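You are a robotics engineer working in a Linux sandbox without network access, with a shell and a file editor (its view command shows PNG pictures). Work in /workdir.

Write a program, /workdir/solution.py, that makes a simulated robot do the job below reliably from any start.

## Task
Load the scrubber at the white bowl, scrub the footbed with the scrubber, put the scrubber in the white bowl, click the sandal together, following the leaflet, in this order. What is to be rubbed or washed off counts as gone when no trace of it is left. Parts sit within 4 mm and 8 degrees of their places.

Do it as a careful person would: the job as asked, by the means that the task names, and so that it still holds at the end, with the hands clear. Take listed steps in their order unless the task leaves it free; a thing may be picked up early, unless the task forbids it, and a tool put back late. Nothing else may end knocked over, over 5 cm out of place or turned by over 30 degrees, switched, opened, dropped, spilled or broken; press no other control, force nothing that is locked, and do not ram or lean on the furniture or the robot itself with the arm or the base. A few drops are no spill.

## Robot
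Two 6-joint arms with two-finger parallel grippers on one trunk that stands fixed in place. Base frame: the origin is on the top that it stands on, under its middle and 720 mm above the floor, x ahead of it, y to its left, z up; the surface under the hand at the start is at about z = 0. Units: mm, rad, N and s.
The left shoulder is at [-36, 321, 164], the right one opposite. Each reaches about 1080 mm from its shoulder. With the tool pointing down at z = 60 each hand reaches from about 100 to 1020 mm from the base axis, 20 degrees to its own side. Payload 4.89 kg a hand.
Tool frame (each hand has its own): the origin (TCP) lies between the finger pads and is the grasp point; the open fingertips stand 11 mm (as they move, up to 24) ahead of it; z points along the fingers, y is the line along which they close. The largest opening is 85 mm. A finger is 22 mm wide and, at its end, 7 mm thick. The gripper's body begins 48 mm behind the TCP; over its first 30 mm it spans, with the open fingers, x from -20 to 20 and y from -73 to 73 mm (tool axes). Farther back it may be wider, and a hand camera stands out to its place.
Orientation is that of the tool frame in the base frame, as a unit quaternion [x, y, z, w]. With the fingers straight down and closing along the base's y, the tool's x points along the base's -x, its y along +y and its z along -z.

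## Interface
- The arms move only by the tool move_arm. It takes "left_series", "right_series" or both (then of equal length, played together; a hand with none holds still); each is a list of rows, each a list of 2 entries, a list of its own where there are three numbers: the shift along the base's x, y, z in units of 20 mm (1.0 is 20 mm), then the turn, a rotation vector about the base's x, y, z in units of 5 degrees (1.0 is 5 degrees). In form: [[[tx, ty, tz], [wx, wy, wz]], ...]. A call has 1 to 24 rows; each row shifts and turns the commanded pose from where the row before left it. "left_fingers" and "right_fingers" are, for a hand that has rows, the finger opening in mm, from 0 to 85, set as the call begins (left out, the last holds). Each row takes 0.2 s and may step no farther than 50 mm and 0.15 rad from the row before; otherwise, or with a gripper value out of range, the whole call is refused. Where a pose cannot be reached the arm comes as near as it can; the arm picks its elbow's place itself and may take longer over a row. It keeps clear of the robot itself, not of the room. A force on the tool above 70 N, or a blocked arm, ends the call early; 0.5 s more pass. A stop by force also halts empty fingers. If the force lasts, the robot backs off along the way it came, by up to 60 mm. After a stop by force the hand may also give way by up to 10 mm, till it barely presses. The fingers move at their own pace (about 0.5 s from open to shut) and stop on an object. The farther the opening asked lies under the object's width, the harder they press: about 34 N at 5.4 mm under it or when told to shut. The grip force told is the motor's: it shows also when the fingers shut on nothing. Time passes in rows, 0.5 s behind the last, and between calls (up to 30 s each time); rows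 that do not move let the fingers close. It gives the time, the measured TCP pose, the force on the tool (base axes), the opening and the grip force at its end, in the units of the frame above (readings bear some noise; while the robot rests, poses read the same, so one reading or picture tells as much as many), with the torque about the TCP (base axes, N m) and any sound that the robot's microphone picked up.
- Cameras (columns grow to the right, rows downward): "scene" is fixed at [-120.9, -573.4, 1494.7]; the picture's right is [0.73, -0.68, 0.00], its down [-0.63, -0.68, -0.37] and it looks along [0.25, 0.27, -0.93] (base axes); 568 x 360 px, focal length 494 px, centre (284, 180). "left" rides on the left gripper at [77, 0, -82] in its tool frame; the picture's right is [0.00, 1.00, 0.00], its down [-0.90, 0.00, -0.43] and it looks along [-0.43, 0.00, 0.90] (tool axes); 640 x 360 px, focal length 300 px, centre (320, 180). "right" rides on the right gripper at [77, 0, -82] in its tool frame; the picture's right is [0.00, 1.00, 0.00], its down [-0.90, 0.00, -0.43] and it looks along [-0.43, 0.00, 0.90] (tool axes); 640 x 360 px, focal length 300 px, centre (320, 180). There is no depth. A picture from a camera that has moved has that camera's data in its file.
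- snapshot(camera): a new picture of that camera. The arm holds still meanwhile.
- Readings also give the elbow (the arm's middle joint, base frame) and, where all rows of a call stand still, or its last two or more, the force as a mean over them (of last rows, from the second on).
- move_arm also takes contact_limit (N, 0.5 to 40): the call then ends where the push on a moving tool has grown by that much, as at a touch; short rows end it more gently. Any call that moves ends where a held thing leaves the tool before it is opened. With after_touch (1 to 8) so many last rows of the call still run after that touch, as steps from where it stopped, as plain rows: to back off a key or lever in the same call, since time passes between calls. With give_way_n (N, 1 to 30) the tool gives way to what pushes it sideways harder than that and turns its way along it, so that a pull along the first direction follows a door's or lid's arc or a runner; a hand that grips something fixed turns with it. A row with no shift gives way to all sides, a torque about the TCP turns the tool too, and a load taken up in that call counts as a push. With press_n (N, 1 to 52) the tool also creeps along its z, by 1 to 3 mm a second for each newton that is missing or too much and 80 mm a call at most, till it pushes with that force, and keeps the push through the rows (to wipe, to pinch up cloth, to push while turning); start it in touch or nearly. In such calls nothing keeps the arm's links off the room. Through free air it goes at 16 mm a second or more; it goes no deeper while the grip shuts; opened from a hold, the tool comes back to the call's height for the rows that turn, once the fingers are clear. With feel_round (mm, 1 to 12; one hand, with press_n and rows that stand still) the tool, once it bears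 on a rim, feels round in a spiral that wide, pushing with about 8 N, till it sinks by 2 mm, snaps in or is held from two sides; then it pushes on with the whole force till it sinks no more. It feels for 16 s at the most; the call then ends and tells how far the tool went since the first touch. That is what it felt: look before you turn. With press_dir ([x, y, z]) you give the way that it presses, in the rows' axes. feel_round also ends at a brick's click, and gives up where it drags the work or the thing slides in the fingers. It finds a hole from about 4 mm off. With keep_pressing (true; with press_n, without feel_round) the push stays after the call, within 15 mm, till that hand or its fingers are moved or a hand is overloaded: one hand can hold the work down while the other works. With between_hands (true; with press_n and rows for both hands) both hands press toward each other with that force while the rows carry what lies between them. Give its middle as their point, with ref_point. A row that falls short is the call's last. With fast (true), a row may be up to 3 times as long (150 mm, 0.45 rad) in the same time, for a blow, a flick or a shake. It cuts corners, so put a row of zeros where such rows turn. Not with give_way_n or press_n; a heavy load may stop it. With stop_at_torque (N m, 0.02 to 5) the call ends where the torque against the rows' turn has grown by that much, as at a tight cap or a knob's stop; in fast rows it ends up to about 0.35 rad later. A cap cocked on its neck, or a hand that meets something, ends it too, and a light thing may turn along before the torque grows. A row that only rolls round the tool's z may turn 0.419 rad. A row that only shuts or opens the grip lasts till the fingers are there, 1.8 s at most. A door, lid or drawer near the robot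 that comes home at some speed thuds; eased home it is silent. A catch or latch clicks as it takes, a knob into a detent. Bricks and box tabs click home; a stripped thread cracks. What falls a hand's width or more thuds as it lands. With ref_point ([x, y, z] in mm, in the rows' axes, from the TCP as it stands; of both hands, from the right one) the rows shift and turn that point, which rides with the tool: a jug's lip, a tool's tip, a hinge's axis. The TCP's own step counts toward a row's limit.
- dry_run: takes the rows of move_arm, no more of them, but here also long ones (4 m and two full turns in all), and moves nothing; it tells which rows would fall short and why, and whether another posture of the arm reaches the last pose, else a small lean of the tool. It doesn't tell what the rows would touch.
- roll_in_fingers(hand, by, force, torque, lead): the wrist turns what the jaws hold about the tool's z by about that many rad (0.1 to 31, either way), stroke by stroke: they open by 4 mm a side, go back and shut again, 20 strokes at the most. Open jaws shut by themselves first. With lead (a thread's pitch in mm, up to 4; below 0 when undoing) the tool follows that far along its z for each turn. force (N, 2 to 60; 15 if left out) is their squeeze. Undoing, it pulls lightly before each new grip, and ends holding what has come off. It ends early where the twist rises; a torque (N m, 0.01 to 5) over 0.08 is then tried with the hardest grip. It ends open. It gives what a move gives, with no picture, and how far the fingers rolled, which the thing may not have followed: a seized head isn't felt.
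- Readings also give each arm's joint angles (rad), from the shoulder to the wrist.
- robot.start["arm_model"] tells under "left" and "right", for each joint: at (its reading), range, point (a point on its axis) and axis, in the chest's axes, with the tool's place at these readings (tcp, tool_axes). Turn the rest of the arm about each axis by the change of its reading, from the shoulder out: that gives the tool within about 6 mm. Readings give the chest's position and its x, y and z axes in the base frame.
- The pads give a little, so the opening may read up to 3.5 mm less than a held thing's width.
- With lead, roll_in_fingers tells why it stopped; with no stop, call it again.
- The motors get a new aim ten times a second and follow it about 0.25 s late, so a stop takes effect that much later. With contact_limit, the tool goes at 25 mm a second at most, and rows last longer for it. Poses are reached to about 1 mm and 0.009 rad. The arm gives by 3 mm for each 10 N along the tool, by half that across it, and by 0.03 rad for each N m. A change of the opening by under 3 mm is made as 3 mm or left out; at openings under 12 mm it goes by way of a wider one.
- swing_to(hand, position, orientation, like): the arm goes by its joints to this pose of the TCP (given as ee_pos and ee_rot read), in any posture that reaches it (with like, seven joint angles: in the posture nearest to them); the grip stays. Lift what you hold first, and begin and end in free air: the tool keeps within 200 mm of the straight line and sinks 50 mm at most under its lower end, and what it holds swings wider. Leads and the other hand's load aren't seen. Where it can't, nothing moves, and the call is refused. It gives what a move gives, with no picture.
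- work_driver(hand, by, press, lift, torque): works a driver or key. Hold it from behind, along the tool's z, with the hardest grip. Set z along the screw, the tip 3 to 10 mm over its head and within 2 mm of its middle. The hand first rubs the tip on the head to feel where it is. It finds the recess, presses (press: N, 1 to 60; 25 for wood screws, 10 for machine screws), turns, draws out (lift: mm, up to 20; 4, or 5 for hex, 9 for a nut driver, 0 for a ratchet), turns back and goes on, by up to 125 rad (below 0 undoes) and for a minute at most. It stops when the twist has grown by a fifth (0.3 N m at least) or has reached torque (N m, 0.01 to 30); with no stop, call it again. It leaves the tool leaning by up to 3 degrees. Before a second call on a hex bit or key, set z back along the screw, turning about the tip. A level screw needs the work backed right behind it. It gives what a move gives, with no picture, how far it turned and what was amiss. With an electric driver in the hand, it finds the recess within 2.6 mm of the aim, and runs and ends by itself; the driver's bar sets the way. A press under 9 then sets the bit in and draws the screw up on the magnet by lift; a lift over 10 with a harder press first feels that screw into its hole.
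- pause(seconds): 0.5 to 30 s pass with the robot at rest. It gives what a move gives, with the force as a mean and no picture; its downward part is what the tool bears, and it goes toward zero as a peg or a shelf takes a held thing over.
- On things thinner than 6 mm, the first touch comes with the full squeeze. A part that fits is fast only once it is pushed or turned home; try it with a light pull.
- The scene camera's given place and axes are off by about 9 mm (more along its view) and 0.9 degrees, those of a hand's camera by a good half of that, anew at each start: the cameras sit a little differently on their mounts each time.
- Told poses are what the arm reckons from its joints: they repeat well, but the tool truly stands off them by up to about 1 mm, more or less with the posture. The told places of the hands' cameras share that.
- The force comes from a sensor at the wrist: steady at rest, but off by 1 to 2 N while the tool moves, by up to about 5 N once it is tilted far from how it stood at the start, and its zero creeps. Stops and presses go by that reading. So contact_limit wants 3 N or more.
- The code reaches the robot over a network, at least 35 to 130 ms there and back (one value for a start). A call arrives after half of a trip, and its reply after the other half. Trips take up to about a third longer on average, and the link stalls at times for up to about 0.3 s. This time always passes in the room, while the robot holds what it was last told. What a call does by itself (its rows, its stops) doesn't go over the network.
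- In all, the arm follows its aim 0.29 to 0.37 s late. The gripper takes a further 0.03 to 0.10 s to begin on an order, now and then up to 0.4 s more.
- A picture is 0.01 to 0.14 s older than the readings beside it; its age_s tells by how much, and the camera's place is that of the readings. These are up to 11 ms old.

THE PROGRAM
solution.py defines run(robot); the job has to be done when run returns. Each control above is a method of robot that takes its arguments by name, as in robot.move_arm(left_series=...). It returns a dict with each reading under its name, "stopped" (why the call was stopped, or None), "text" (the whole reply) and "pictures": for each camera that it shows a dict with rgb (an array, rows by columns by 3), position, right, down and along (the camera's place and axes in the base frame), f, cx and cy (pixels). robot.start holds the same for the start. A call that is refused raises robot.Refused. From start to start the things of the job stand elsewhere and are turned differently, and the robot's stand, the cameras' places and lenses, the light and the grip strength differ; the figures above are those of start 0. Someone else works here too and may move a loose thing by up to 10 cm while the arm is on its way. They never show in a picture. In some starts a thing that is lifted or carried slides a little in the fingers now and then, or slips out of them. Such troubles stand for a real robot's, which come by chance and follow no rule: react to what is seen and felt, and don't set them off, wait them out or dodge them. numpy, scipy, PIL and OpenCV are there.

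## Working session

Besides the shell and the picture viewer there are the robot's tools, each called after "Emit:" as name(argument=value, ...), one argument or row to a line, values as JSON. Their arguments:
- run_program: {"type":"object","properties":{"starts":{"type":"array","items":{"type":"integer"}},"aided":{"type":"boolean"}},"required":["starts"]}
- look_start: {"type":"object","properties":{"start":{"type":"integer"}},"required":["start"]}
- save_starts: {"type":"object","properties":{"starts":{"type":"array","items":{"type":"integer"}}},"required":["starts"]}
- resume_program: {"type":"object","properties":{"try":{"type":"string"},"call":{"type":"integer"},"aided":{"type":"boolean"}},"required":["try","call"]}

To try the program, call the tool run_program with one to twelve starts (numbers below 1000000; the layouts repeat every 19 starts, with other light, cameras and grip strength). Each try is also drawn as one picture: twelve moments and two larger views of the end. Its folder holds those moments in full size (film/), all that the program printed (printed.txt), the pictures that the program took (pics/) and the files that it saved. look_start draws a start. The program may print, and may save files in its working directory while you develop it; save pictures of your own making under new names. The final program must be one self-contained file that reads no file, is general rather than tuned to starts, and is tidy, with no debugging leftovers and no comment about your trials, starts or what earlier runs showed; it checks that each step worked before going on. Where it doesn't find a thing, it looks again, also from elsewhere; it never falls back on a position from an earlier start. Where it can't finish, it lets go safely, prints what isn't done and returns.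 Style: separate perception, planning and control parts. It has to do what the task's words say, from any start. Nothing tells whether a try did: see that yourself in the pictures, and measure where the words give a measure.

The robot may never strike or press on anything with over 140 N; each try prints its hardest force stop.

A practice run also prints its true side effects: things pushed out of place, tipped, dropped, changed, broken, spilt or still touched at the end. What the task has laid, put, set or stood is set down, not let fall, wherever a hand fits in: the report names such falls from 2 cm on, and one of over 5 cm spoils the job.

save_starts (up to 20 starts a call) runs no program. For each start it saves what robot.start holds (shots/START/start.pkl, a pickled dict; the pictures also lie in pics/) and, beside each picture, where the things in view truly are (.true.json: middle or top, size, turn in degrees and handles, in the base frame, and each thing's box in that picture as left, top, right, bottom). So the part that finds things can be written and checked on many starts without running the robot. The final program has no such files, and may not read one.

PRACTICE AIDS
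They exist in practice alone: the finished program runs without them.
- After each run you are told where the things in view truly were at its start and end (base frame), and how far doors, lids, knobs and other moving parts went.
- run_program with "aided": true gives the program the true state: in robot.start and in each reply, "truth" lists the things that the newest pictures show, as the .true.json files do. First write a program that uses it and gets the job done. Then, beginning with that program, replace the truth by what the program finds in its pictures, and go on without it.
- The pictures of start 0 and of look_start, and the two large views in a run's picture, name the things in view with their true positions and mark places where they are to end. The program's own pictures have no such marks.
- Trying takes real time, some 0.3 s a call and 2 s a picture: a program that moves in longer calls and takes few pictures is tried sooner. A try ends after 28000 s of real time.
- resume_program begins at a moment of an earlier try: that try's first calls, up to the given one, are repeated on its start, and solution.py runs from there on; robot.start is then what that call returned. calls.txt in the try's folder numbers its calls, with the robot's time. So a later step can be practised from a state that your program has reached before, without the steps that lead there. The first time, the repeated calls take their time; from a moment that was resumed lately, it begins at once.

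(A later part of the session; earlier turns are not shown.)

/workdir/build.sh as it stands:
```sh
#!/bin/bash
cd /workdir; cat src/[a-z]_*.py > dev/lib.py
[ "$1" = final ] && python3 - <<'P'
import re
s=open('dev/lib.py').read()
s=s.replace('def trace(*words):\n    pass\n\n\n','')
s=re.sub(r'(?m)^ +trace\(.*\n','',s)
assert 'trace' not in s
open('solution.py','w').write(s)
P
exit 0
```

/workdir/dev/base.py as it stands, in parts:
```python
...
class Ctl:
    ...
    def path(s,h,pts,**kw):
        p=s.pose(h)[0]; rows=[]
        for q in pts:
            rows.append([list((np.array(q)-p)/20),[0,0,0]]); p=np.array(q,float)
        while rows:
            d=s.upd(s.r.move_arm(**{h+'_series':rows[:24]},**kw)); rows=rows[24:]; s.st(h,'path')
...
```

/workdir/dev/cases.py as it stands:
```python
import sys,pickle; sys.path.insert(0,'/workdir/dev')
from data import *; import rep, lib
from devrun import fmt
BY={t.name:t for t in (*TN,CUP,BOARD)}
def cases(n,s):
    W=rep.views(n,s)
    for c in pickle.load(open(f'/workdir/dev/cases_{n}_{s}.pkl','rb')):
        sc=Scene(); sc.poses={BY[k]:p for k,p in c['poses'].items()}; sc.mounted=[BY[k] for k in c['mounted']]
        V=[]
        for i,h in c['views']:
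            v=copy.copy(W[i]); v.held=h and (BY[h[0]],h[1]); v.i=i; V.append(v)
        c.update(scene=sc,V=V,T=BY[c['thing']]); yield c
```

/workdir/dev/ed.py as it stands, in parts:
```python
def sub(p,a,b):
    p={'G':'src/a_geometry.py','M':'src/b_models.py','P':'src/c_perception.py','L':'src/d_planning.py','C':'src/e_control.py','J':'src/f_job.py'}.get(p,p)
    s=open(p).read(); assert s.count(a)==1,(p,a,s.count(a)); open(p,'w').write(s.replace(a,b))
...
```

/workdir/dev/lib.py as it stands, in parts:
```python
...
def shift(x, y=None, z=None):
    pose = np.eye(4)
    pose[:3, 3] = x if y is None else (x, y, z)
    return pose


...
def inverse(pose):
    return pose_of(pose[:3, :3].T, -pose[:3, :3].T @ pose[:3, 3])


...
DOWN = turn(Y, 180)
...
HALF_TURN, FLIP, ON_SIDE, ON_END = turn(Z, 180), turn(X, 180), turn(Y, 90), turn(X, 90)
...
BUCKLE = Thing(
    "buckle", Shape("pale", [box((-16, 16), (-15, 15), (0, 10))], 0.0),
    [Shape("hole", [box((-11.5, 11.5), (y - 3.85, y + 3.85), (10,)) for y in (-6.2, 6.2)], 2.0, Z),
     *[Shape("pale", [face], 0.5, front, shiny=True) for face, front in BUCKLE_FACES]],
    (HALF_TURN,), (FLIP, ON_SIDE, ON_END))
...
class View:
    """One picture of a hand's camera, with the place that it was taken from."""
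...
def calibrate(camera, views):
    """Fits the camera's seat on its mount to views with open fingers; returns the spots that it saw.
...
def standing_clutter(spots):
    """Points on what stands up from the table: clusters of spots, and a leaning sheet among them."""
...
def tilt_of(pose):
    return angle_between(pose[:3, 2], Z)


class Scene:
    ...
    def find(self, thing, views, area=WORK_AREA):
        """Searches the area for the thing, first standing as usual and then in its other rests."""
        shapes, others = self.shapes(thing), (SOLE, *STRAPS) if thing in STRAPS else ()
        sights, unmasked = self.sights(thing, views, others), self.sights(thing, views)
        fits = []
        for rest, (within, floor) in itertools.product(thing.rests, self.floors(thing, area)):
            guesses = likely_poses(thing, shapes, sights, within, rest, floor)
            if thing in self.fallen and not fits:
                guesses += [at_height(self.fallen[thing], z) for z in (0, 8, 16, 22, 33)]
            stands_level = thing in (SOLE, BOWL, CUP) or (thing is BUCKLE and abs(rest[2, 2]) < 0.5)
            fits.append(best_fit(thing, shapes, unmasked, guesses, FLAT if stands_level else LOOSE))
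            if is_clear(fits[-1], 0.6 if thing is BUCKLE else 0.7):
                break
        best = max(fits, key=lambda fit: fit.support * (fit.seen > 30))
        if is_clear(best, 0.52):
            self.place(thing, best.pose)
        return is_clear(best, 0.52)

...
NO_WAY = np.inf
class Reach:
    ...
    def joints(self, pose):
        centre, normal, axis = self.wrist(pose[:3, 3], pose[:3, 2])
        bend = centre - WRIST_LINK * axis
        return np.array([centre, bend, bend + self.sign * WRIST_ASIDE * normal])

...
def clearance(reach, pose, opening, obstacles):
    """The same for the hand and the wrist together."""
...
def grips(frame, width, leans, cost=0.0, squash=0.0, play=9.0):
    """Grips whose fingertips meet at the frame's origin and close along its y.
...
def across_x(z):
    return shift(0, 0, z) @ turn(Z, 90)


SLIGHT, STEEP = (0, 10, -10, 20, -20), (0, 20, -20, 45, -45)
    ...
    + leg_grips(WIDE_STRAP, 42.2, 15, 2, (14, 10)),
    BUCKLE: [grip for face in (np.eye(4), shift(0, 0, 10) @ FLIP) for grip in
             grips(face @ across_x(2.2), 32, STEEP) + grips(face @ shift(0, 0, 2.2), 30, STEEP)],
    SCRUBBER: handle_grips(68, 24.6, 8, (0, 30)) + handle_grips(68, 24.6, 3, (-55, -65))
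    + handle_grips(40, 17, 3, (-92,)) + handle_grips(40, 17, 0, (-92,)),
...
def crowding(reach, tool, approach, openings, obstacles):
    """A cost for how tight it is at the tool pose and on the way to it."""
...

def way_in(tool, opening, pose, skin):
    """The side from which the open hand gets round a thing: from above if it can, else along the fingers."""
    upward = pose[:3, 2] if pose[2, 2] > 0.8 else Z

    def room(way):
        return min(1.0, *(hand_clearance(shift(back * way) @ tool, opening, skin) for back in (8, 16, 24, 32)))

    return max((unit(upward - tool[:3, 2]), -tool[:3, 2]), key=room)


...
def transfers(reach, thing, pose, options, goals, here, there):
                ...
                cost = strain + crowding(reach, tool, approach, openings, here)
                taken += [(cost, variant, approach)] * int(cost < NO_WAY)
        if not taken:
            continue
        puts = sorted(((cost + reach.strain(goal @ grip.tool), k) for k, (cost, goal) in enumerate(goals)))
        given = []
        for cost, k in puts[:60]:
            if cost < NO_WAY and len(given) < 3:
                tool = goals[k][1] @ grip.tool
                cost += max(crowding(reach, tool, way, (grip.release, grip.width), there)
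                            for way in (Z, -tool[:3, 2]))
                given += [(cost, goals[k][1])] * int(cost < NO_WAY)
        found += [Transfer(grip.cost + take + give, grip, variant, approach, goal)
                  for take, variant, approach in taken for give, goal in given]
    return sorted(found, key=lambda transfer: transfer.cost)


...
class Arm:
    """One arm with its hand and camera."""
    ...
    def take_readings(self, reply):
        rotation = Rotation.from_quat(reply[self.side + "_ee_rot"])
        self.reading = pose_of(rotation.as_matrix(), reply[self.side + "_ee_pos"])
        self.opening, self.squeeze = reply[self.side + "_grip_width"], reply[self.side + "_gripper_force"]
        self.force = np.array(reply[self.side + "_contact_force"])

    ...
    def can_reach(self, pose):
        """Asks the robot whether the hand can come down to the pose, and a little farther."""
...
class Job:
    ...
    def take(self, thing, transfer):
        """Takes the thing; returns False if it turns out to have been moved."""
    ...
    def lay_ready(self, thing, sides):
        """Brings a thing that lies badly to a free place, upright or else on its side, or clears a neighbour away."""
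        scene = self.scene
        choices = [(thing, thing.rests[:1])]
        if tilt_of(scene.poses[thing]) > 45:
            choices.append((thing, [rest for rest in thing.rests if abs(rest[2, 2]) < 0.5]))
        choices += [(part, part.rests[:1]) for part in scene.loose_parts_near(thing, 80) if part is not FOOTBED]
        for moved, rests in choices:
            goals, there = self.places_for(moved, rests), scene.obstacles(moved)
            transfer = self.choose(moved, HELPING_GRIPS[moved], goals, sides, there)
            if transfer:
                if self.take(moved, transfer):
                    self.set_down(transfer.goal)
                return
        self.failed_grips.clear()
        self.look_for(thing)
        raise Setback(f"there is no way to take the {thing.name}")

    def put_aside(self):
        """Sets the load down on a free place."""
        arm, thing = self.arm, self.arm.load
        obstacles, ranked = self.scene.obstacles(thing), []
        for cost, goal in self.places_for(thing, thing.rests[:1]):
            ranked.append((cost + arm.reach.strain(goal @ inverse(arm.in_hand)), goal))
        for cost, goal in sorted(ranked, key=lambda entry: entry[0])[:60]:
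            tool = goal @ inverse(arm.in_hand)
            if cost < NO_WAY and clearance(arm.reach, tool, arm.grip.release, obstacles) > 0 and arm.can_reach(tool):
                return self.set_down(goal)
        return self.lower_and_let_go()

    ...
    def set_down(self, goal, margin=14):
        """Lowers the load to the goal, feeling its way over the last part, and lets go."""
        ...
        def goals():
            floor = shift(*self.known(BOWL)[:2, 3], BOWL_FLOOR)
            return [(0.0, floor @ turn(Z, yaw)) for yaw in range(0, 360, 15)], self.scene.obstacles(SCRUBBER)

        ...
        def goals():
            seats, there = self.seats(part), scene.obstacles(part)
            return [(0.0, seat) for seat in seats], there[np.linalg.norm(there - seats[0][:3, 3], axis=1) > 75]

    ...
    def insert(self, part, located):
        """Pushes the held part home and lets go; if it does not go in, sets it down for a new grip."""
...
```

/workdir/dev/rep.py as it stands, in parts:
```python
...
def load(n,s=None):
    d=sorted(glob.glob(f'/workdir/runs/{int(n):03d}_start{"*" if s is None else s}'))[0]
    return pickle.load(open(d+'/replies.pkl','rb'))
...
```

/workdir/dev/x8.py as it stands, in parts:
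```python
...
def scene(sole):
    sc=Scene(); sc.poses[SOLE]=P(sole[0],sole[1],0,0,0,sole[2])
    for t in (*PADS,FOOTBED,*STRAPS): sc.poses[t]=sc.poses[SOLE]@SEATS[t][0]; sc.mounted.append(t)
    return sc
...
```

```bash
cd /workdir; cat dev/stub.py dev/devrun.py; cat dev/ed.py; cat dev/verify.py
```

```text
import sys
sys.path.insert(0,'/workdir/dev')
import devrun
def run(robot): devrun.run(robot)
"""development wrapper: records all replies and traces"""
import sys,pickle,time,traceback,builtins
sys.path.insert(0,'/workdir/dev')
import numpy as np, lib, rep
class DevCap(BaseException): pass
class Rec:
    def __init__(s,robot): s.r=robot; s.start=robot.start; s.Refused=robot.Refused; s.log=[]; s.truth={}; s.n=0; s.pics=0; s.note(robot.start)
    def note(s,d):
        for t in d.get('truth',[]) or []: s.truth[t['name']]=t
    def __getattr__(s,name):
        def f(**k):
            d=getattr(s.r,name)(**k); s.log.append((name,k,d)); s.note(d); s.n+=1; s.pics+=name=='snapshot'
            if name=='move_arm' and (d['stopped'] or 'heard' in d['text'] or 'short' in d['text']):
                out('   ~',[l[:110] for l in d['text'].split('\n') if l.startswith(('stopped','heard')) or 'short' in l])
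            return d
        return f
def fmt(a):
    if isinstance(a,lib.Fit): return f'[sup {a.support:.2f} n{a.seen} {fmt(a.pose)}'+(f' sq{a.squash:.2f}]' if abs(a.squash)>.002 else ']')
    if isinstance(a,lib.View): return 'view'
    if isinstance(a,np.ndarray) and a.shape==(4,4): return '('+' '.join(f'{x:.1f}' for x in a[:3,3])+' | '+' '.join(f'{x:.1f}' for x in lib.Rotation.from_matrix(a[:3,:3]).as_euler('xyz',degrees=True))+')'
    if isinstance(a,np.ndarray): return str(a.round(1).tolist())
    if isinstance(a,float): return f'{a:.1f}'
    return str(a)
REC=None; F=None
def out(*w):
    F.write(f'{REC.n:3d}/{REC.pics-1:<3d} '+' '.join(fmt(a) for a in w)+'\n'); F.flush()
def hook(rec,f):
    global REC,F
    REC,F=rec,f
    lib.trace=out
    def pr(*w):
        if str(w[0]).startswith('Giving'): out(traceback.format_exc())
        out('PRINT',*w)
        if str(w[0]).startswith('Setback'):
            import cfg; rec.sb=rec.__dict__.get('sb',0)+1
            if rec.sb>cfg.MAXSB: builtins.print(*w); raise DevCap('dev cap')
        if not str(w[0]).startswith('Done'): builtins.print(*w)
    lib.print=pr
    o=lib.is_clear
    for name in('find','follow'):
        def wrap(fn,name=name):
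            def g(self,thing,*a,**k):
                seen=[]; lib.is_clear=lambda fit,s:(seen.append(fit),o(fit,s))[1]
                before=self.poses.get(thing); t=time.process_time()
                try: r=fn(self,thing,*a,**k)
                finally: lib.is_clear=o
                out(name,thing.name,r,seen[-1],'' if before is None else 'moved %.1f %.1f'%lib.gap(before,seen[-1].pose)); return r
            return g
        setattr(lib.Scene,name,wrap(getattr(lib.Scene,name)))
def run(robot,main=None):
    if not {'left','right'}<=set(robot.start.get('pictures') or {}):
        st=dict(rep.load(22,132)[0]); st.update(robot.start); st['pictures']={h:robot.snapshot(camera=h)['pictures'][h] for h in('left','right')}
        robot.start.update(st)
    rec=Rec(robot); hook(rec,open('log.txt','w')); t=time.time()
    import cfg
    import os
    faults=[]
    for i,(skip,fl) in enumerate(getattr(cfg,'QUEUE',[])):
        if len(cfg.STARTS)>i and np.abs(np.subtract(rep.load(22,cfg.STARTS[i])[0]['pictures']['scene']['position'],robot.start['pictures']['scene']['position'])).max()>.01: continue
        try: os.mkdir(f'/workdir/dev/queue/{i}')
        except FileExistsError: continue
        cfg.SKIP=skip; faults=list(fl); print('FAULTS',fl); out('FAULTS',skip,fl); break
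    call=lib.Arm.call; count={}
    def faulty(self,poses,fingers=None,**o):
        T=self.load
        if T and not o:
            far=lib.gap(self.pose,poses[-1])[0]>100
            for f in faults:
                if f[0]!=T.name: continue
                if f[1]=='lift' and len(poses)==1 or f[1] in('mid','end') and far:
                    count[f]=count.get(f,0)+1
                    if count[f]<f[2]: continue
                    faults.remove(f); out('INJECT',f)
                    if far: call(self,poses[:len(poses)//2+1] if f[1]=='mid' else poses)
                    self.load=None; call(self,[self.pose]*4,self.grip.width+14); self.load=T
                    return call(self,[self.pose]*4,self.grip.width-7.5)
        return call(self,poses,fingers,**o)
    lib.Arm.call=faulty
    pre=getattr(cfg,'PRESET',None)
    if pre:
        def survey(self):
            scene,views,spots=self.scene,{},[]
            for side in('right','left'):
                views[side]=self.look_round(side); spots.append(lib.calibrate(self.arm.camera,views[side]))
            scene.clutter=lib.standing_clutter(np.vstack(spots)); scene.find(lib.CUP,views['right'],lib.CUP_AREA)
            flat=lambda x,y,a:lib.shift(x,y,0)@lib.turn(lib.Z,a)
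            scene.poses[lib.SOLE]=flat(*pre['sole']); parts=list(lib.SEATS)
            for t in parts[:pre['mounted']]: scene.poses[t]=scene.poses[lib.SOLE]@lib.SEATS[t][0]; scene.mounted.append(t)
            scene.follow(lib.SOLE,views['right'],lib.FLAT)
            scene.poses[lib.BOARD]=flat(*pre['footbed'])@lib.BOARD_IN_FOOTBED
            for t in parts[pre['mounted']:]:
                if t.name in pre.get('fallen',{}): scene.fallen[t]=lib.shift(pre['fallen'][t.name])
                else: scene.find(t,views['right'])
            scene.find(lib.BOWL,views['left'])
            if pre.get('wrong'): b=lib.shift(lib.BUCKLE.middle); scene.poses[lib.BUCKLE]=scene.poses[lib.BUCKLE]@b@lib.FLIP@lib.inverse(b)
            loose=scene.obstacles(lib.CUP,lib.BOARD)[len(scene.clutter):]
            scene.clutter=scene.clutter[lib.KDTree(loose).query(scene.clutter)[0]>12]
        lib.Job.survey=survey
    steps=lib.Job.steps
    lib.Job.steps=lambda self:[s for s in steps(self) if not any(w in s[0] for w in cfg.SKIP)]
    try: (main or lib.run)(rec)
    except BaseException: out(traceback.format_exc()); print(traceback.format_exc()[-500:])
    out('real',time.time()-t,'cpu',time.process_time())
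    pickle.dump((rec.start,rec.log),open('replies.pkl','wb'))
def sub(p,a,b):
    p={'G':'src/a_geometry.py','M':'src/b_models.py','P':'src/c_perception.py','L':'src/d_planning.py','C':'src/e_control.py','J':'src/f_job.py'}.get(p,p)
    s=open(p).read(); assert s.count(a)==1,(p,a,s.count(a)); open(p,'w').write(s.replace(a,b))
def between(p,a,b,new):
    """replaces from the start of a up to (not including) b"""
    p={'G':'src/a_geometry.py','M':'src/b_models.py','P':'src/c_perception.py','L':'src/d_planning.py','C':'src/e_control.py','J':'src/f_job.py'}.get(p,p)
    s=open(p).read(); assert s.count(a)==1,(p,a,s.count(a)); i=s.index(a); j=s.index(b,i+1) if b else len(s); open(p,'w').write(s[:i]+new+s[j:])
"""cleanliness of the footbed in unaided tries: verify.py RUN start..."""
import sys; sys.path.insert(0,'/workdir/dev')
from pics import *
from dirtview import rect
cells=grid(np.arange(-120.,121),np.arange(-45.,46),FOOTBED_TOP)
def L(v,p): return np.log(sample(v.rgb.astype(np.float32).mean(2),v.project(carry(p,cells)))+1)
def hp(a,m):
    g=lambda s:cv2.GaussianBlur(a*m,(0,0),s)/(cv2.GaussianBlur(m*1.,(0,0),s)+1e-6)
    return (g(1.5)-g(6))*m
face=np.zeros(cells.shape[:2],np.uint8); cv2.fillPoly(face,[np.round(np.array(FOOTBED_KNOTS)[:,::-1]+(45,120)).astype(np.int32)],1); face=cv2.erode(face,disc(4))
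n=int(sys.argv[1]); rows=[]
for s in map(int,sys.argv[2:]):
    W=pics(n,s); sc=Scene(); sc.find(FOOTBED,W[:7]); p=sc.poses[FOOTBED]
    best=max(W[:7],key=lambda v:pick(v.clear(),v.project(carry(p,FOOTBED.skin[::20]))).mean()-np.linalg.norm(v.pose[:3,3]-p[:3,3])/3000)
    B=L(best,p); out=[]; c=carry(p,(0,0,11)); keep=[]
    ks=[k for k in range(14,len(W)-1) if W[k].hand=='right' and min(np.linalg.norm(W[k].pose[:3,3]+d*W[k].pose[:3,2]-c) for d in(215,230,245,275,290,305))<14 and W[k+1].hand=='right' and W[k-1].hand=='left']
    for k in ks:
        V=W[k:k+2]; sc.follow(FOOTBED,V); q=sc.poses[FOOTBED]; spots,seen=dirt_spots(V,q); sh=[]
        for v in V:
            A=L(v,q); prof=A[:,35:56].mean(1); rib=prof<cv2.blur(prof[:,None],(1,9))[:,0]-.01
            rib=np.convolve(rib,np.ones(3),'same')>0
            m=(face*pick(v.clear(),v.project(carry(q,cells)))*pick(best.clear(),best.project(carry(p,cells)))*(1-rib[:,None]*(np.abs(cells[...,1])<20))).astype(np.float32)
            b,a_=hp(B,m),hp(A,m); sh.append(100*(a_*b).sum()/(b*b).sum())
        out.append(f'{len(spots)}mm2/{np.mean(sh):.1f}%'); keep.append((V,q))
    pickle.dump((keep,best,p),open(f'/tmp/dirt_{n}_{s}.pkl','wb'))
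    print(s,out)
    if ks:
        im=rect(V[1],q,2.5,.6,1.15); cv2.putText(im,str(s),(2,16),0,.6,(0,255,255),2); rows.append(im)
rows+=[0*rows[0]]*(-len(rows)%3)
cv2.imwrite('/workdir/v/dirt.png',cv2.resize(np.vstack([np.hstack(rows[i:i+3]) for i in range(0,len(rows),3)]),None,fx=.7,fy=.7,interpolation=cv2.INTER_AREA))
```

```bash
cd /workdir; ./build.sh; cat dev/rep.py dev/pics.py; cat > /tmp/c1.py <<'E'
import sys; sys.path.insert(0,'/workdir/dev')
from lib import *
import pickle
st,log=pickle.load(open('/workdir/runs/037_start304/replies.pkl','rb'))
class R: start=st
arms={s:Arm(R,s) for s in('left','right')}
views={'left':[],'right':[]}
for n,k,d in log[2 if 0 else 0:49]:
    if n=='snapshot':
        h=k['camera']; views[h].append(View(arms[h].camera,d['pictures'][h],85.))
print({h:len(v) for h,v in views.items()})
spots=[calibrate(arms[h].camera,views[h]) for h in('right','left')]
cl=standing_clutter(np.vstack(spots)); print(cl.shape,cl.min(0),cl.max(0))
for i in range(88,104):
    n,k,d=log[i]
    if n=='move_arm':
        a=arms['right']; a.take_readings(d); print(i,a.reading[:3,3].round(),round(tilt_of(a.reading@DOWN)),round(clearance(a.reach,a.reading,40,cl),1),a.reach.joints(a.reading).round().tolist(),a.force)
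for i,(n,k,d) in enumerate(log):
    for t in d.get('truth') or []:
        if 'leaflet' in t['name'] and (i<8 or 85<i<130): print(i,t)
E
python3 /tmp/c1.py 2>&1 | cut -c1-260
```

```text
import pickle,sys,glob
sys.path.insert(0,'/workdir/dev')
import numpy as np
def load(n,s=None):
    d=sorted(glob.glob(f'/workdir/runs/{int(n):03d}_start{"*" if s is None else s}'))[0]
    return pickle.load(open(d+'/replies.pkl','rb'))
if __name__=='__main__':
    n,_,s=sys.argv[1].partition(':')
    st,log=load(n,s or None)
    for k in range(int(sys.argv[2]),min(len(log),int(sys.argv[3]))+1):
        name,kw,d=log[k-1]
        side='left' if 'left_series' in kw else 'right'
        if name=='move_arm':
            print(k,name,len(kw[side+'_series']),{a:b for a,b in kw.items() if 'series' not in a},d[side+'_ee_pos'],'F',d[side+'_contact_force'],'w',d[side+'_grip_width'],d[side+'_gripper_force'],d['stopped'])
        elif name=='dry_run': print(k,name,d['text'][:400])
        else: print(k,name)
def views(n,s=None):
    """all views of a recorded run, with calibrated cameras"""
    import lib
    st,log=load(n,s); cams={h:lib.Camera(lib.pose_of(lib.Rotation.from_quat(st[h+'_ee_rot']).as_matrix(),st[h+'_ee_pos']),st['pictures'][h]) for h in('left','right')}; W=[]; op={h:st[h+'_grip_width'] for h in cams}
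    for k,(name,kw,d) in enumerate(log):
        if name=='snapshot':
            h=kw['camera']; v=lib.View(cams[h],d['pictures'][h],op[h]); v.hand=h; v.call=k+1; v.truth={t['name']:t for t in d.get('truth',[]) or []}; W.append(v)
        elif 'left_grip_width' in d: op={h:d[h+'_grip_width'] for h in cams}
    import os
    f=f'/workdir/dev/cal_{n}_{s}.pkl'
    if not os.path.exists(f):
        for h in cams: lib.calibrate(cams[h],[w for w in W if w.hand==h][:(8 if n>=33 and h=="right" else 7)])
        pickle.dump({h:(c.correction,c.grey) for h,c in cams.items()},open(f,'wb'))
    for h,c in pickle.load(open(f,'rb')).items(): cams[h].correction,cams[h].grey=c
    return W
"""views from the pictures of an unaided try"""
import sys,glob,json,os,pickle; sys.path.insert(0,'/workdir/dev')
from cases import *
def pics(n,s):
    d=f'/workdir/runs/{n:03d}_start{s}/pics/'; W=[]; cams={}
    for f in sorted(glob.glob(d+'*.json')):
        h=f[:-5].split('_')[-1]
        if h not in('left','right') or f.endswith('.true.json'): continue
        p=json.load(open(f)); p['rgb']=cv2.imread(f[:-4]+'png')[...,::-1].copy()
        if h not in cams: cams[h]=Camera(told_pose(p)@inverse(MOUNT),p); continue
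        v=View(cams[h],p,85.); v.hand=h; v.call=int(os.path.basename(f)[:3]); W.append(v)
    for h in cams: cams[h].spots=calibrate(cams[h],[w for w in W if w.hand==h][:(8 if n>=33 and h=="right" else 7)])
    return W
def P(x,y,z,a,b,c): return pose_of(Rotation.from_euler('xyz',(a,b,c),degrees=True).as_matrix(),(x,y,z))
st,_=rep.load(22,132)
R={s:Reach(np.add(st['chest position'],st['arm_model'][s]['point'][0]),1 if s=='left' else -1) for s in('left','right')}
def surveyed(W):
    sc=Scene(); sc.clutter=standing_clutter(np.vstack([W[0].camera.spots,W[7].camera.spots]))
    sc.find(CUP,W[:7],((200,480),(-720,-200)))
    for t in (SOLE,FOOTBED,*PADS,*STRAPS,BUCKLE): sc.find(t,W[:(8 if n>=33 and h=="right" else 7)])
    lying=sc.poses[FOOTBED]; sc.poses[BOARD]=shift(*lying[:2,3],0)@turn(Z,bearing(lying[:3,0]))@BOARD_IN_FOOTBED
    loose=sc.obstacles(CUP,BOARD)[len(sc.clutter):]; sc.clutter=sc.clutter[KDTree(loose).query(sc.clutter)[0]>12]
    return sc
def helping(sc,thing,rests=None):
    t=time.time(); goals=free_places(thing,sc.poses[BOARD],sc.obstacles(thing),rests or thing.rests[:1])
    f=transfers(R['right'],thing,sc.poses[thing],HELPING_GRIPS[thing],goals,sc.obstacles(thing),sc.obstacles(thing))
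    print(thing.name,len(goals),len(f),round(time.time()-t,1),[(round(x.cost,1),round(x.grip.width),fmt(x.pose@x.grip.tool),fmt(x.goal@x.grip.tool)) for x in f[:1]])
{'left': 7, 'right': 8}
(2552, 3) [ 500.13524206 -572.50572776    6.5858412 ] [ 640.10564727 -132.4183233   249.24887053]
88 [ 364. -390.   49.] 18 23.7 [[429.0, -428.0, 278.0], [341.0, -394.0, 309.0], [295.0, -512.0, 309.0]] [-0.9 -0.1 -0.1]
89 [ 364. -389.   48.] 18 23.6 [[429.0, -427.0, 278.0], [341.0, -393.0, 309.0], [295.0, -511.0, 309.0]] [-0.7 -0.3 -0.7]
90 [ 364. -388.   94.] 18 25.0 [[429.0, -427.0, 323.0], [340.0, -393.0, 354.0], [294.0, -511.0, 354.0]] [-1.4 -0.6 -0.8]
91 [ 364. -388.   93.] 18 25.0 [[429.0, -427.0, 323.0], [340.0, -393.0, 354.0], [294.0, -511.0, 354.0]] [-1.3 -0.5 -0.5]
93 [ 366. -390.   68.] 57 -8.8 [[541.0, -492.0, 200.0], [491.0, -470.0, 284.0], [440.0, -587.0, 284.0]] [-2.8 -1.5 -0.5]
94 [ 366. -390.   68.] 57 -8.9 [[541.0, -492.0, 200.0], [491.0, -470.0, 284.0], [440.0, -587.0, 284.0]] [-2.7 -1.7 -0.5]
96 [ 366. -390.   52.] 57 -13.4 [[542.0, -492.0, 183.0], [492.0, -470.0, 267.0], [441.0, -586.0, 267.0]] [-3.  -1.1 -0.4]
97 [ 366. -390.   31.] 57 -21.7 [[542.0, -492.0, 162.0], [492.0, -470.0, 246.0], [441.0, -587.0, 246.0]] [-2.6 -1.4  1.8]
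98 [ 366. -390.   31.] 57 -21.7 [[542.0, -492.0, 162.0], [492.0, -470.0, 246.0], [441.0, -587.0, 246.0]] [-2.8 -1.2  0.2]
99 [ 413. -418.   66.] 57 -43.4 [[589.0, -519.0, 198.0], [539.0, -497.0, 282.0], [487.0, -613.0, 282.0]] [-3.6 -1.  -0.6]
102 [ 414. -418.  260.] 57 25.0 [[589.0, -519.0, 392.0], [540.0, -497.0, 476.0], [487.0, -613.0, 476.0]] [-3.4 -1.8 -0.6]
103 [ 120. -220.  699.] 1 25.0 [[118.0, -221.0, 941.0], [37.0, -280.0, 940.0], [112.0, -383.0, 940.0]] [-0.2 -0.1 -1.2]
0 {'name': 'sandal leaflet', 'centre': [590.0, -390.0, 120.0], 'size': [360.0, 178.0, 239.0], 'yaw': -90.0, 'tilt': 0, 'foot_top_z': [0.0, 239.0]}
5 {'name': 'sandal leaflet', 'centre': [590.0, -390.0, 120.0], 'size': [360.0, 178.0, 239.0], 'yaw': -90.0, 'tilt': 0, 'foot_top_z': [0.0, 239.0]}
6 {'name': 'sandal leaflet', 'centre': [590.0, -390.0, 120.0], 'size': [360.0, 178.0, 239.0], 'yaw': -90.0, 'tilt': 0, 'foot_top_z': [0.0, 239.0]}
7 {'name': 'sandal leaflet', 'centre': [590.0, -390.0, 120.0], 'size': [360.0, 178.0, 239.0], 'yaw': -90.0, 'tilt': 0, 'foot_top_z': [0.0, 239.0]}
86 {'name': 'sandal leaflet', 'centre': [590.0, -390.0, 120.0], 'size': [360.0, 178.0, 239.0], 'yaw': -90.0, 'tilt': 0, 'foot_top_z': [0.0, 239.0]}
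87 {'name': 'sandal leaflet', 'centre': [590.0, -390.0, 120.0], 'size': [360.0, 178.0, 239.0], 'yaw': -90.0, 'tilt': 0, 'foot_top_z': [0.0, 239.0]}
88 {'name': 'sandal leaflet', 'centre': [590.0, -390.0, 120.0], 'size': [360.0, 178.0, 239.0], 'yaw': -90.0, 'tilt': 0, 'foot_top_z': [0.0, 239.0]}
89 {'name': 'sandal leaflet', 'centre': [590.0, -390.0, 120.0], 'size': [360.0, 178.0, 239.0], 'yaw': -90.0, 'tilt': 0, 'foot_top_z': [0.0, 239.0]}
90 {'name': 'sandal leaflet', 'centre': [590.0, -390.0, 120.0], 'size': [360.0, 178.0, 239.0], 'yaw': -90.0, 'tilt': 0, 'foot_top_z': [0.0, 239.0]}
91 {'name': 'sandal leaflet', 'centre': [590.0, -390.0, 120.0], 'size': [360.0, 178.0, 239.0], 'yaw': -90.0, 'tilt': 0, 'foot_top_z': [0.0, 239.0]}
92 {'name': 'sandal leaflet', 'centre': [590.0, -390.0, 120.0], 'size': [360.0, 178.0, 239.0], 'yaw': -90.0, 'tilt': 0, 'foot_top_z': [0.0, 239.0]}
93 {'name': 'sandal leaflet', 'centre': [590.0, -390.0, 120.0], 'size': [360.0, 178.0, 239.0], 'yaw': -90.0, 'tilt': 0, 'foot_top_z': [0.0, 239.0]}
94 {'name': 'sandal leaflet', 'centre': [590.0, -390.0, 120.0], 'size': [360.0, 178.0, 239.0], 'yaw': -90.0, 'tilt': 0, 'foot_top_z': [0.0, 239.0]}
95 {'name': 'sandal leaflet', 'centre': [590.0, -390.0, 120.0], 'size': [360.0, 178.0, 239.0], 'yaw': -90.0, 'tilt': 0, 'foot_top_z': [0.0, 239.0]}
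96 {'name': 'sandal leaflet', 'centre': [590.0, -390.0, 120.0], 'size': [360.0, 178.0, 239.0], 'yaw': -90.0, 'tilt': 0, 'foot_top_z': [0.0, 239.0]}
97 {'name': 'sandal leaflet', 'centre': [595.0, -392.0, 120.0], 'size': [360.0, 178.0, 239.0], 'yaw': -89.0, 'tilt': 0, 'foot_top_z': [0.0, 239.0]}
98 {'name': 'sandal leaflet', 'centre': [595.0, -392.0, 120.0], 'size': [360.0, 178.0, 239.0], 'yaw': -89.0, 'tilt': 0, 'foot_top_z': [0.0, 239.0]}
99 {'name': 'sandal leaflet', 'centre': [609.0, -400.0, 120.0], 'size': [360.0, 178.0, 239.0], 'yaw': -84.0, 'tilt': 0, 'foot_top_z': [0.0, 239.0]}
100 {'name': 'sandal leaflet', 'centre': [609.0, -400.0, 120.0], 'size': [360.0, 178.0, 239.0], 'yaw': -84.0, 'tilt': 0, 'foot_top_z': [0.0, 239.0]}
101 {'name': 'sandal leaflet', 'centre': [609.0, -400.0, 120.0], 'size': [360.0, 178.0, 239.0], 'yaw': -84.0, 'tilt': 0, 'foot_top_z': [0.0, 239.0]}
102 {'name': 'sandal leaflet', 'centre': [609.0, -400.0, 120.0], 'size': [360.0, 178.0, 239.0], 'yaw': -84.0, 'tilt': 0, 'foot_top_z': [0.0, 239.0]}
106 {'name': 'sandal leaflet', 'centre': [609.0, -400.0, 120.0], 'size': [360.0, 178.0, 239.0], 'yaw': -84.0, 'tilt': 0, 'foot_top_z': [0.0, 239.0]}
107 {'name': 'sandal leaflet', 'centre': [609.0, -400.0, 120.0], 'size': [360.0, 178.0, 239.0], 'yaw': -84.0, 'tilt': 0, 'foot_top_z': [0.0, 239.0]}
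108 {'name': 'sandal leaflet', 'centre': [609.0, -400.0, 120.0], 'size': [360.0, 178.0, 239.0], 'yaw': -84.0, 'tilt': 0, 'foot_top_z': [0.0, 239.0]}
109 {'name': 'sandal leaflet', 'centre': [609.0, -400.0, 120.0], 'size': [360.0, 178.0, 239.0], 'yaw': -84.0, 'tilt': 0, 'foot_top_z': [0.0, 239.0]}
110 {'name': 'sandal leaflet', 'centre': [609.0, -400.0, 120.0], 'size': [360.0, 178.0, 239.0], 'yaw': -84.0, 'tilt': 0, 'foot_top_z': [0.0, 239.0]}
111 {'name': 'sandal leaflet', 'centre': [609.0, -400.0, 120.0], 'size': [360.0, 178.0, 239.0], 'yaw': -84.0, 'tilt': 0, 'foot_top_z': [0.0, 239.0]}
112 {'name': 'sandal leaflet', 'centre': [609.0, -400.0, 120.0], 'size': [360.0, 178.0, 239.0], 'yaw': -84.0, 'tilt': 0, 'foot_top_z': [0.0, 239.0]}
113 {'name': 'sandal leaflet', 'centre': [609.0, -400.0, 120.0], 'size': [360.0, 178.0, 239.0], 'yaw': -84.0, 'tilt': 0, 'foot_top_z': [0.0, 239.0]}
114 {'name': 'sandal leaflet', 'centre': [609.0, -400.0, 120.0], 'size': [360.0, 178.0, 239.0], 'yaw': -84.0, 'tilt': 0, 'foot_top_z': [0.0, 239.0]}
115 {'name': 'sandal leaflet', 'centre': [609.0, -400.0, 120.0], 'size': [360.0, 178.0, 239.0], 'yaw': -84.0, 'tilt': 0, 'foot_top_z': [0.0, 239.0]}
116 {'name': 'sandal leaflet', 'centre': [609.0, -400.0, 120.0], 'size': [360.0, 178.0, 239.0], 'yaw': -84.0, 'tilt': 0, 'foot_top_z': [0.0, 239.0]}
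117 {'name': 'sandal leaflet', 'centre': [609.0, -400.0, 120.0], 'size': [360.0, 178.0, 239.0], 'yaw': -84.0, 'tilt': 0, 'foot_top_z': [0.0, 239.0]}
118 {'name': 'sandal leaflet', 'centre': [609.0, -400.0, 120.0], 'size': [360.0, 178.0, 239.0], 'yaw': -84.0, 'tilt': 0, 'foot_top_z': [0.0, 239.0]}
119 {'name': 'sandal leaflet', 'centre': [609.0, -400.0, 120.0], 'size': [360.0, 178.0, 239.0], 'yaw': -84.0, 'tilt': 0, 'foot_top_z': [0.0, 239.0]}
120 {'name': 'sandal leaflet', 'centre': [609.0, -400.0, 120.0], 'size': [360.0, 178.0, 239.0], 'yaw': -84.0, 'tilt': 0, 'foot_top_z': [0.0, 239.0]}
121 {'name': 'sandal leaflet', 'centre': [609.0, -400.0, 120.0], 'size': [360.0, 178.0, 239.0], 'yaw': -84.0, 'tilt': 0, 'foot_top_z': [0.0, 239.0]}
122 {'name': 'sandal leaflet', 'centre': [609.0, -400.0, 120.0], 'size': [360.0, 178.0, 239.0], 'yaw': -84.0, 'tilt': 0, 'foot_top_z': [0.0, 239.0]}
123 {'name': 'sandal leaflet', 'centre': [609.0, -400.0, 120.0], 'size': [360.0, 178.0, 239.0], 'yaw': -84.0, 'tilt': 0, 'foot_top_z': [0.0, 239.0]}
124 {'name': 'sandal leaflet', 'centre': [609.0, -400.0, 120.0], 'size': [360.0, 178.0, 239.0], 'yaw': -84.0, 'tilt': 0, 'foot_top_z': [0.0, 239.0]}
125 {'name': 'sandal leaflet', 'centre': [609.0, -400.0, 120.0], 'size': [360.0, 178.0, 239.0], 'yaw': -84.0, 'tilt': 0, 'foot_top_z': [0.0, 239.0]}
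126 {'name': 'sandal leaflet', 'centre': [609.0, -400.0, 120.0], 'size': [360.0, 178.0, 239.0], 'yaw': -84.0, 'tilt': 0, 'foot_top_z': [0.0, 239.0]}
127 {'name': 'sandal leaflet', 'centre': [609.0, -400.0, 120.0], 'size': [360.0, 178.0, 239.0], 'yaw': -84.0, 'tilt': 0, 'foot_top_z': [0.0, 239.0]}
128 {'name': 'sandal leaflet', 'centre': [609.0, -400.0, 120.0], 'size': [360.0, 178.0, 239.0], 'yaw': -84.0, 'tilt': 0, 'foot_top_z': [0.0, 239.0]}
129 {'name': 'sandal leaflet', 'centre': [609.0, -400.0, 120.0], 'size': [360.0, 178.0, 239.0], 'yaw': -84.0, 'tilt': 0, 'foot_top_z': [0.0, 239.0]}
```

```bash
cd /workdir; cat > /tmp/e.py <<'E'
import sys; sys.path.insert(0,'dev')
from ed import *
sub('P','(thing is BUCKLE and abs(rest[2, 2]) < 0.5)','(thing is BUCKLE and rest[2, 2] < 0.5)')
sub('L','''    BUCKLE: [grip for face in (np.eye(4), shift(0, 0, 10) @ FLIP) for grip in
             grips(face @ across_x(2.2), 32, STEEP) + grips(face @ shift(0, 0, 2.2), 30, STEEP)],
''','''    BUCKLE: [grip for face in (np.eye(4), shift(0, 0, 10) @ FLIP) for z, cost in ((2.2, 0.0), (4.8, 1.5)) for grip in
             grips(face @ across_x(z), 32, STEEP, cost) + grips(face @ shift(0, 0, z), 30, STEEP, cost)],
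''')
sub('L','''def way_in(''','''def crowding_to_put(reach, tool, grip, obstacles):
    """The same for a hand that comes from above, lets go and draws back along its fingers."""
    return max(crowding(reach, tool, way, (grip.release, grip.width), obstacles) for way in (Z, -tool[:3, 2]))


def way_in(''')
sub('L','''                tool = goals[k][1] @ grip.tool
                cost += max(crowding(reach, tool, way, (grip.release, grip.width), there)
                            for way in (Z, -tool[:3, 2]))
''','''                cost += crowding_to_put(reach, goals[k][1] @ grip.tool, grip, there)
''')
sub('J','''                if self.take(moved, transfer):
                    self.set_down(transfer.goal)
                return
''','''                if self.take(moved, transfer):
                    arm, goal = self.arm, transfer.goal
                    if crowding_to_put(arm.reach, goal @ inverse(arm.in_hand), arm.grip, scene.clutter) == NO_WAY:
                        goal = goal @ arm.grip.tool @ arm.in_hand
                    self.set_down(goal)
                return
''')
sub('J','''            if cost < NO_WAY and clearance(arm.reach, tool, arm.grip.release, obstacles) > 0 and arm.can_reach(tool):
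''','''            if cost + crowding_to_put(arm.reach, tool, arm.grip, obstacles) < NO_WAY and arm.can_reach(tool):
''')
E
python3 /tmp/e.py && ./build.sh && cp dev/stub.py solution.py; awk 'length>118' dev/lib.py
```

```text
(no output)
```

Emit:
resume_program(
  try="036_start304",
  call=381,
  aided=true,
)

```text
start 304: the program ran to its end; ended at 911 s after 207 calls; force stops 0; side effects: none; picture: runs/038_start304/film.png
truly, at the start (base frame, mm): scrubber middle [237.0, 155.0, 43.0], turned -73.0 degrees; white bowl middle [253.0, 276.0, 30.0], turned -10.0 degrees; footbed middle [267.0, -356.0, 22.0], turned -90.0 degrees; black sandal sole middle [230.0, -41.0, 15.0], turned 118.0 degrees; blue heel pad middle [442.0, -468.0, 14.0], turned -172.0 degrees; orange arch pad middle [329.0, -505.0, 12.0], turned -178.0 degrees; green ball pad middle [420.0, -390.0, 14.0], turned -90.0 degrees; wide strap middle [447.0, -221.0, 25.0], turned 37.0 degrees; narrow strap middle [390.0, -310.0, 33.0], turned -90.0 degrees; silver buckle middle [343.0, -421.0, 13.0], turned 58.0 degrees; white wipe middle [475.0, -91.0, 30.0], its own corners [[470.0, -13.0, 26.0], [408.0, -155.0, 2.0], [522.0, -179.0, 0.0], [494.0, -19.0, 24.0]], 58% lying open; horsehair polish brush middle [300.0, -880.0, 19.0], turned -78.0 degrees; yellow tape roll middle [480.0, -48.0, 15.0], turned -50.0 degrees; yellow hand brush middle [520.0, 62.0, 12.0], turned -73.0 degrees; steel dish for used swabs middle [300.0, -700.0, 9.0], turned -2.0 degrees; black left sandal middle [642.0, -18.0, 40.0], turned 45.0 degrees
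truly, at the end (base frame, mm): scrubber middle [237.0, 155.0, 43.0], turned -73.0 degrees; white bowl middle [253.0, 276.0, 30.0], turned -10.0 degrees; footbed middle [229.0, -39.0, 28.0], turned 118.0 degrees; bowl top [253.0, 276.0, 5.0], turned -10.0 degrees; black sandal sole middle [229.0, -39.0, 15.0], turned 118.0 degrees; wide strap middle [231.0, -43.0, 56.0], turned -62.0 degrees; narrow strap middle [203.0, 10.0, 47.0], turned -63.0 degrees; silver buckle middle [231.0, -43.0, 90.0], turned -63.0 degrees; steel pump dish middle [630.0, 242.0, 95.0], slid to -0.0 (shut 0.0, open 6.0)
truly, parts that move: steel pump dish slides from 0 (shut) to 6 (open) mm: -0 at the start, -0 to -0 on the way, -0 at the end; stain remover spray trigger turns from 0 (shut) to 20 (open) degrees: -0 at the start, -0 to -0 on the way, -0 at the end
The buckle is not where it was.
Setback: the left arm fell short
The job is done.
```

```bash
cd /workdir; cat runs/038*/log.txt | cut -c1-160 | head -60
```

```text
 49/14  find cup True [sup 0.77 n357 (309.6 -570.0 3.1 | -0.0 -0.0 -2.0)] 
 49/14  follow sole True [sup 0.68 n1259 (229.7 -40.9 -0.3 | 0.0 -0.0 117.8)] moved 0.5 0.1
 49/14  find buckle True [sup 0.88 n155 (344.1 -376.7 21.9 | -98.1 90.0 -130.8)] 
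 49/14  find white bowl True [sup 0.97 n275 (252.1 275.6 -1.0 | 0.0 -0.0 1.5)] 
 49/14  PRINT Done: look round
 59/15  follow buckle True [sup 0.54 n66 (352.9 -381.7 21.9 | 13.3 89.9 160.8)] moved 0.6 0.2
 62/15  grip buckle (329.6 -366.8 38.5 | 180.0 -44.9 -32.5) 0.4 30.0 31.1 [2.0, 0.2, 1.7]
 65/16  in hand buckle [sup 0.93 n53 (8.1 0.1 32.4 | -179.9 -44.7 179.9) sq-0.03]
 68/17  in hand buckle [sup 0.00 n0 (8.1 0.1 32.4 | -179.9 -44.7 179.9)]
 70/17     ~ ['stopped in row 5 (left hand): the force on the tool changed by as much as was asked; the commanded pose now li']
 70/17  set down buckle -1.0 [2.4, -1.1, 2.6]
 82/19  follow sole True [sup 0.55 n1048 (230.3 -40.8 -0.6 | 0.0 -0.0 117.7)] moved 0.7 0.1
 85/20  follow buckle False [sup 0.46 n122 (344.9 -329.4 7.3 | -0.0 -0.0 -59.7)] moved 3.4 0.2
101/24  find buckle True [sup 0.99 n142 (345.5 -329.3 15.7 | 180.0 0.0 120.4)] moved 8.2 179.8
101/24  PRINT The buckle is not where it was.
115/25  follow buckle True [sup 0.89 n48 (346.0 -330.2 16.2 | -180.0 1.2 120.4)] moved 1.1 1.2
118/25  grip buckle (337.5 -315.6 33.5 | -180.0 46.2 120.4) 0.4 30.0 30.0 [0.1, -1.1, -1.1]
121/26  in hand buckle [sup 0.00 n0 (0.9 -0.0 24.2 | 0.1 -45.1 179.8)]
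124/27  in hand buckle [sup 0.99 n45 (-1.6 0.3 23.3 | 0.1 -44.9 179.9) sq0.01]
126/27     ~ ['stopped in row 5 (right hand): the force on the tool changed by as much as was asked; the commanded pose now l']
126/27  set down buckle -0.8 [-2.0, -1.4, 0.6]
139/28  follow buckle True [sup 0.97 n39 (350.1 -380.9 23.9 | 82.8 90.0 -127.0)] moved 1.3 0.1
142/28  grip buckle (326.1 -367.1 40.4 | 179.9 -45.0 -29.8) 0.5 30.0 30.5 [2.6, -0.6, 1.2]
145/29  in hand buckle [sup 0.98 n51 (7.5 0.1 32.4 | 180.0 -44.6 179.9) sq-0.01]
148/30  in hand buckle [sup 0.00 n0 (7.5 0.1 32.4 | 180.0 -44.6 179.9)]
150/30  PRINT Setback: the left arm fell short
155/31  in hand buckle [sup 0.00 n0 (7.5 0.1 32.4 | 180.0 -44.6 179.9)]
157/31     ~ ['stopped in row 5 (left hand): the force on the tool changed by as much as was asked; the commanded pose now li']
157/31  set down buckle -1.0 [2.5, -1.3, 2.8]
169/33  follow sole True [sup 0.56 n1046 (229.9 -39.1 -0.7 | 0.0 -0.0 117.7)] moved 1.7 0.0
172/34  follow buckle True [sup 0.98 n122 (346.2 -330.3 6.4 | -0.0 -0.0 -59.8)] moved 2.1 0.2
175/34  grip buckle (346.2 -330.3 31.7 | -180.0 -0.0 -149.8) 0.1 32.0 29.9 [-0.9, -0.8, -1.0]
178/35  in hand buckle [sup 0.71 n133 (-1.0 0.1 26.4 | -179.9 0.0 90.2) sq0.01]
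182/36  in hand buckle [sup 0.73 n133 (-1.4 0.1 27.0 | 179.9 -0.1 90.1) sq0.01]
182/36  follow sole True [sup 0.42 n519 (229.9 -39.1 -0.7 | 0.0 -0.0 117.7)] moved 0.0 0.0
184/36     ~ ['stopped in row 5 (right hand): the force on the tool changed by as much as was asked; the commanded pose now l']
184/36  felt [0.3, -1.0, 2.5] [-0.9, -1.0, -1.3] False
185/36     ~ ['heard: snap']
187/36  pressed [0.1, -1.5, -2.5] [1.3, 0.3, -0.4] True
191/37  follow sole False [sup 0.46 n511 (229.0 -38.5 -0.4 | 0.0 -0.0 117.7)] moved 1.1 0.1
191/37  follow buckle True [sup 0.92 n120 (231.6 -42.4 82.2 | 0.0 0.0 118.1)] moved 1.0 0.3
191/37  seated buckle 1.0 0.3
191/37  PRINT Done: put the buckle in
203/40  follow sole True [sup 0.66 n1355 (228.0 -39.1 -0.4 | 0.0 -0.0 117.6)] moved 1.9 0.1
203/40  follow footbed True [sup 0.88 n382 (228.0 -38.7 21.6 | 0.0 0.0 117.4)] moved 0.5 0.2
203/40  seated footbed 0.5 0.2
203/40  follow narrow strap True [sup 0.53 n388 (202.4 9.7 20.0 | 0.0 -0.0 117.1)] moved 1.8 0.5
203/40  seated narrow strap 1.8 0.5
203/40  follow wide strap True [sup 0.38 n360 (230.6 -43.7 19.3 | -0.0 -0.0 118.0)] moved 2.6 0.5
203/40  seated wide strap 2.6 0.5
203/40  follow buckle True [sup 0.97 n338 (230.3 -43.2 84.5 | 0.0 0.0 117.4)] moved 2.2 0.6
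203/40  seated buckle 1.2 0.2
203/40  PRINT Done: look the sandal over
205/40  PRINT The job is done.
205/40  real 730.9 cpu 381.9
```

```bash
cd /workdir; ./build.sh final; awk 'length>118' solution.py; python3 -m pyflakes solution.py 2>&1 | head; python3 -c "import ast;ast.parse(open('solution.py').read())"; wc -l solution.py; grep -n "open(\|truth\|pickle" solution.py; cp solution.py dev/sol039.py
```

```text
python3.13: No module named pyflakes
1987 solution.py
```

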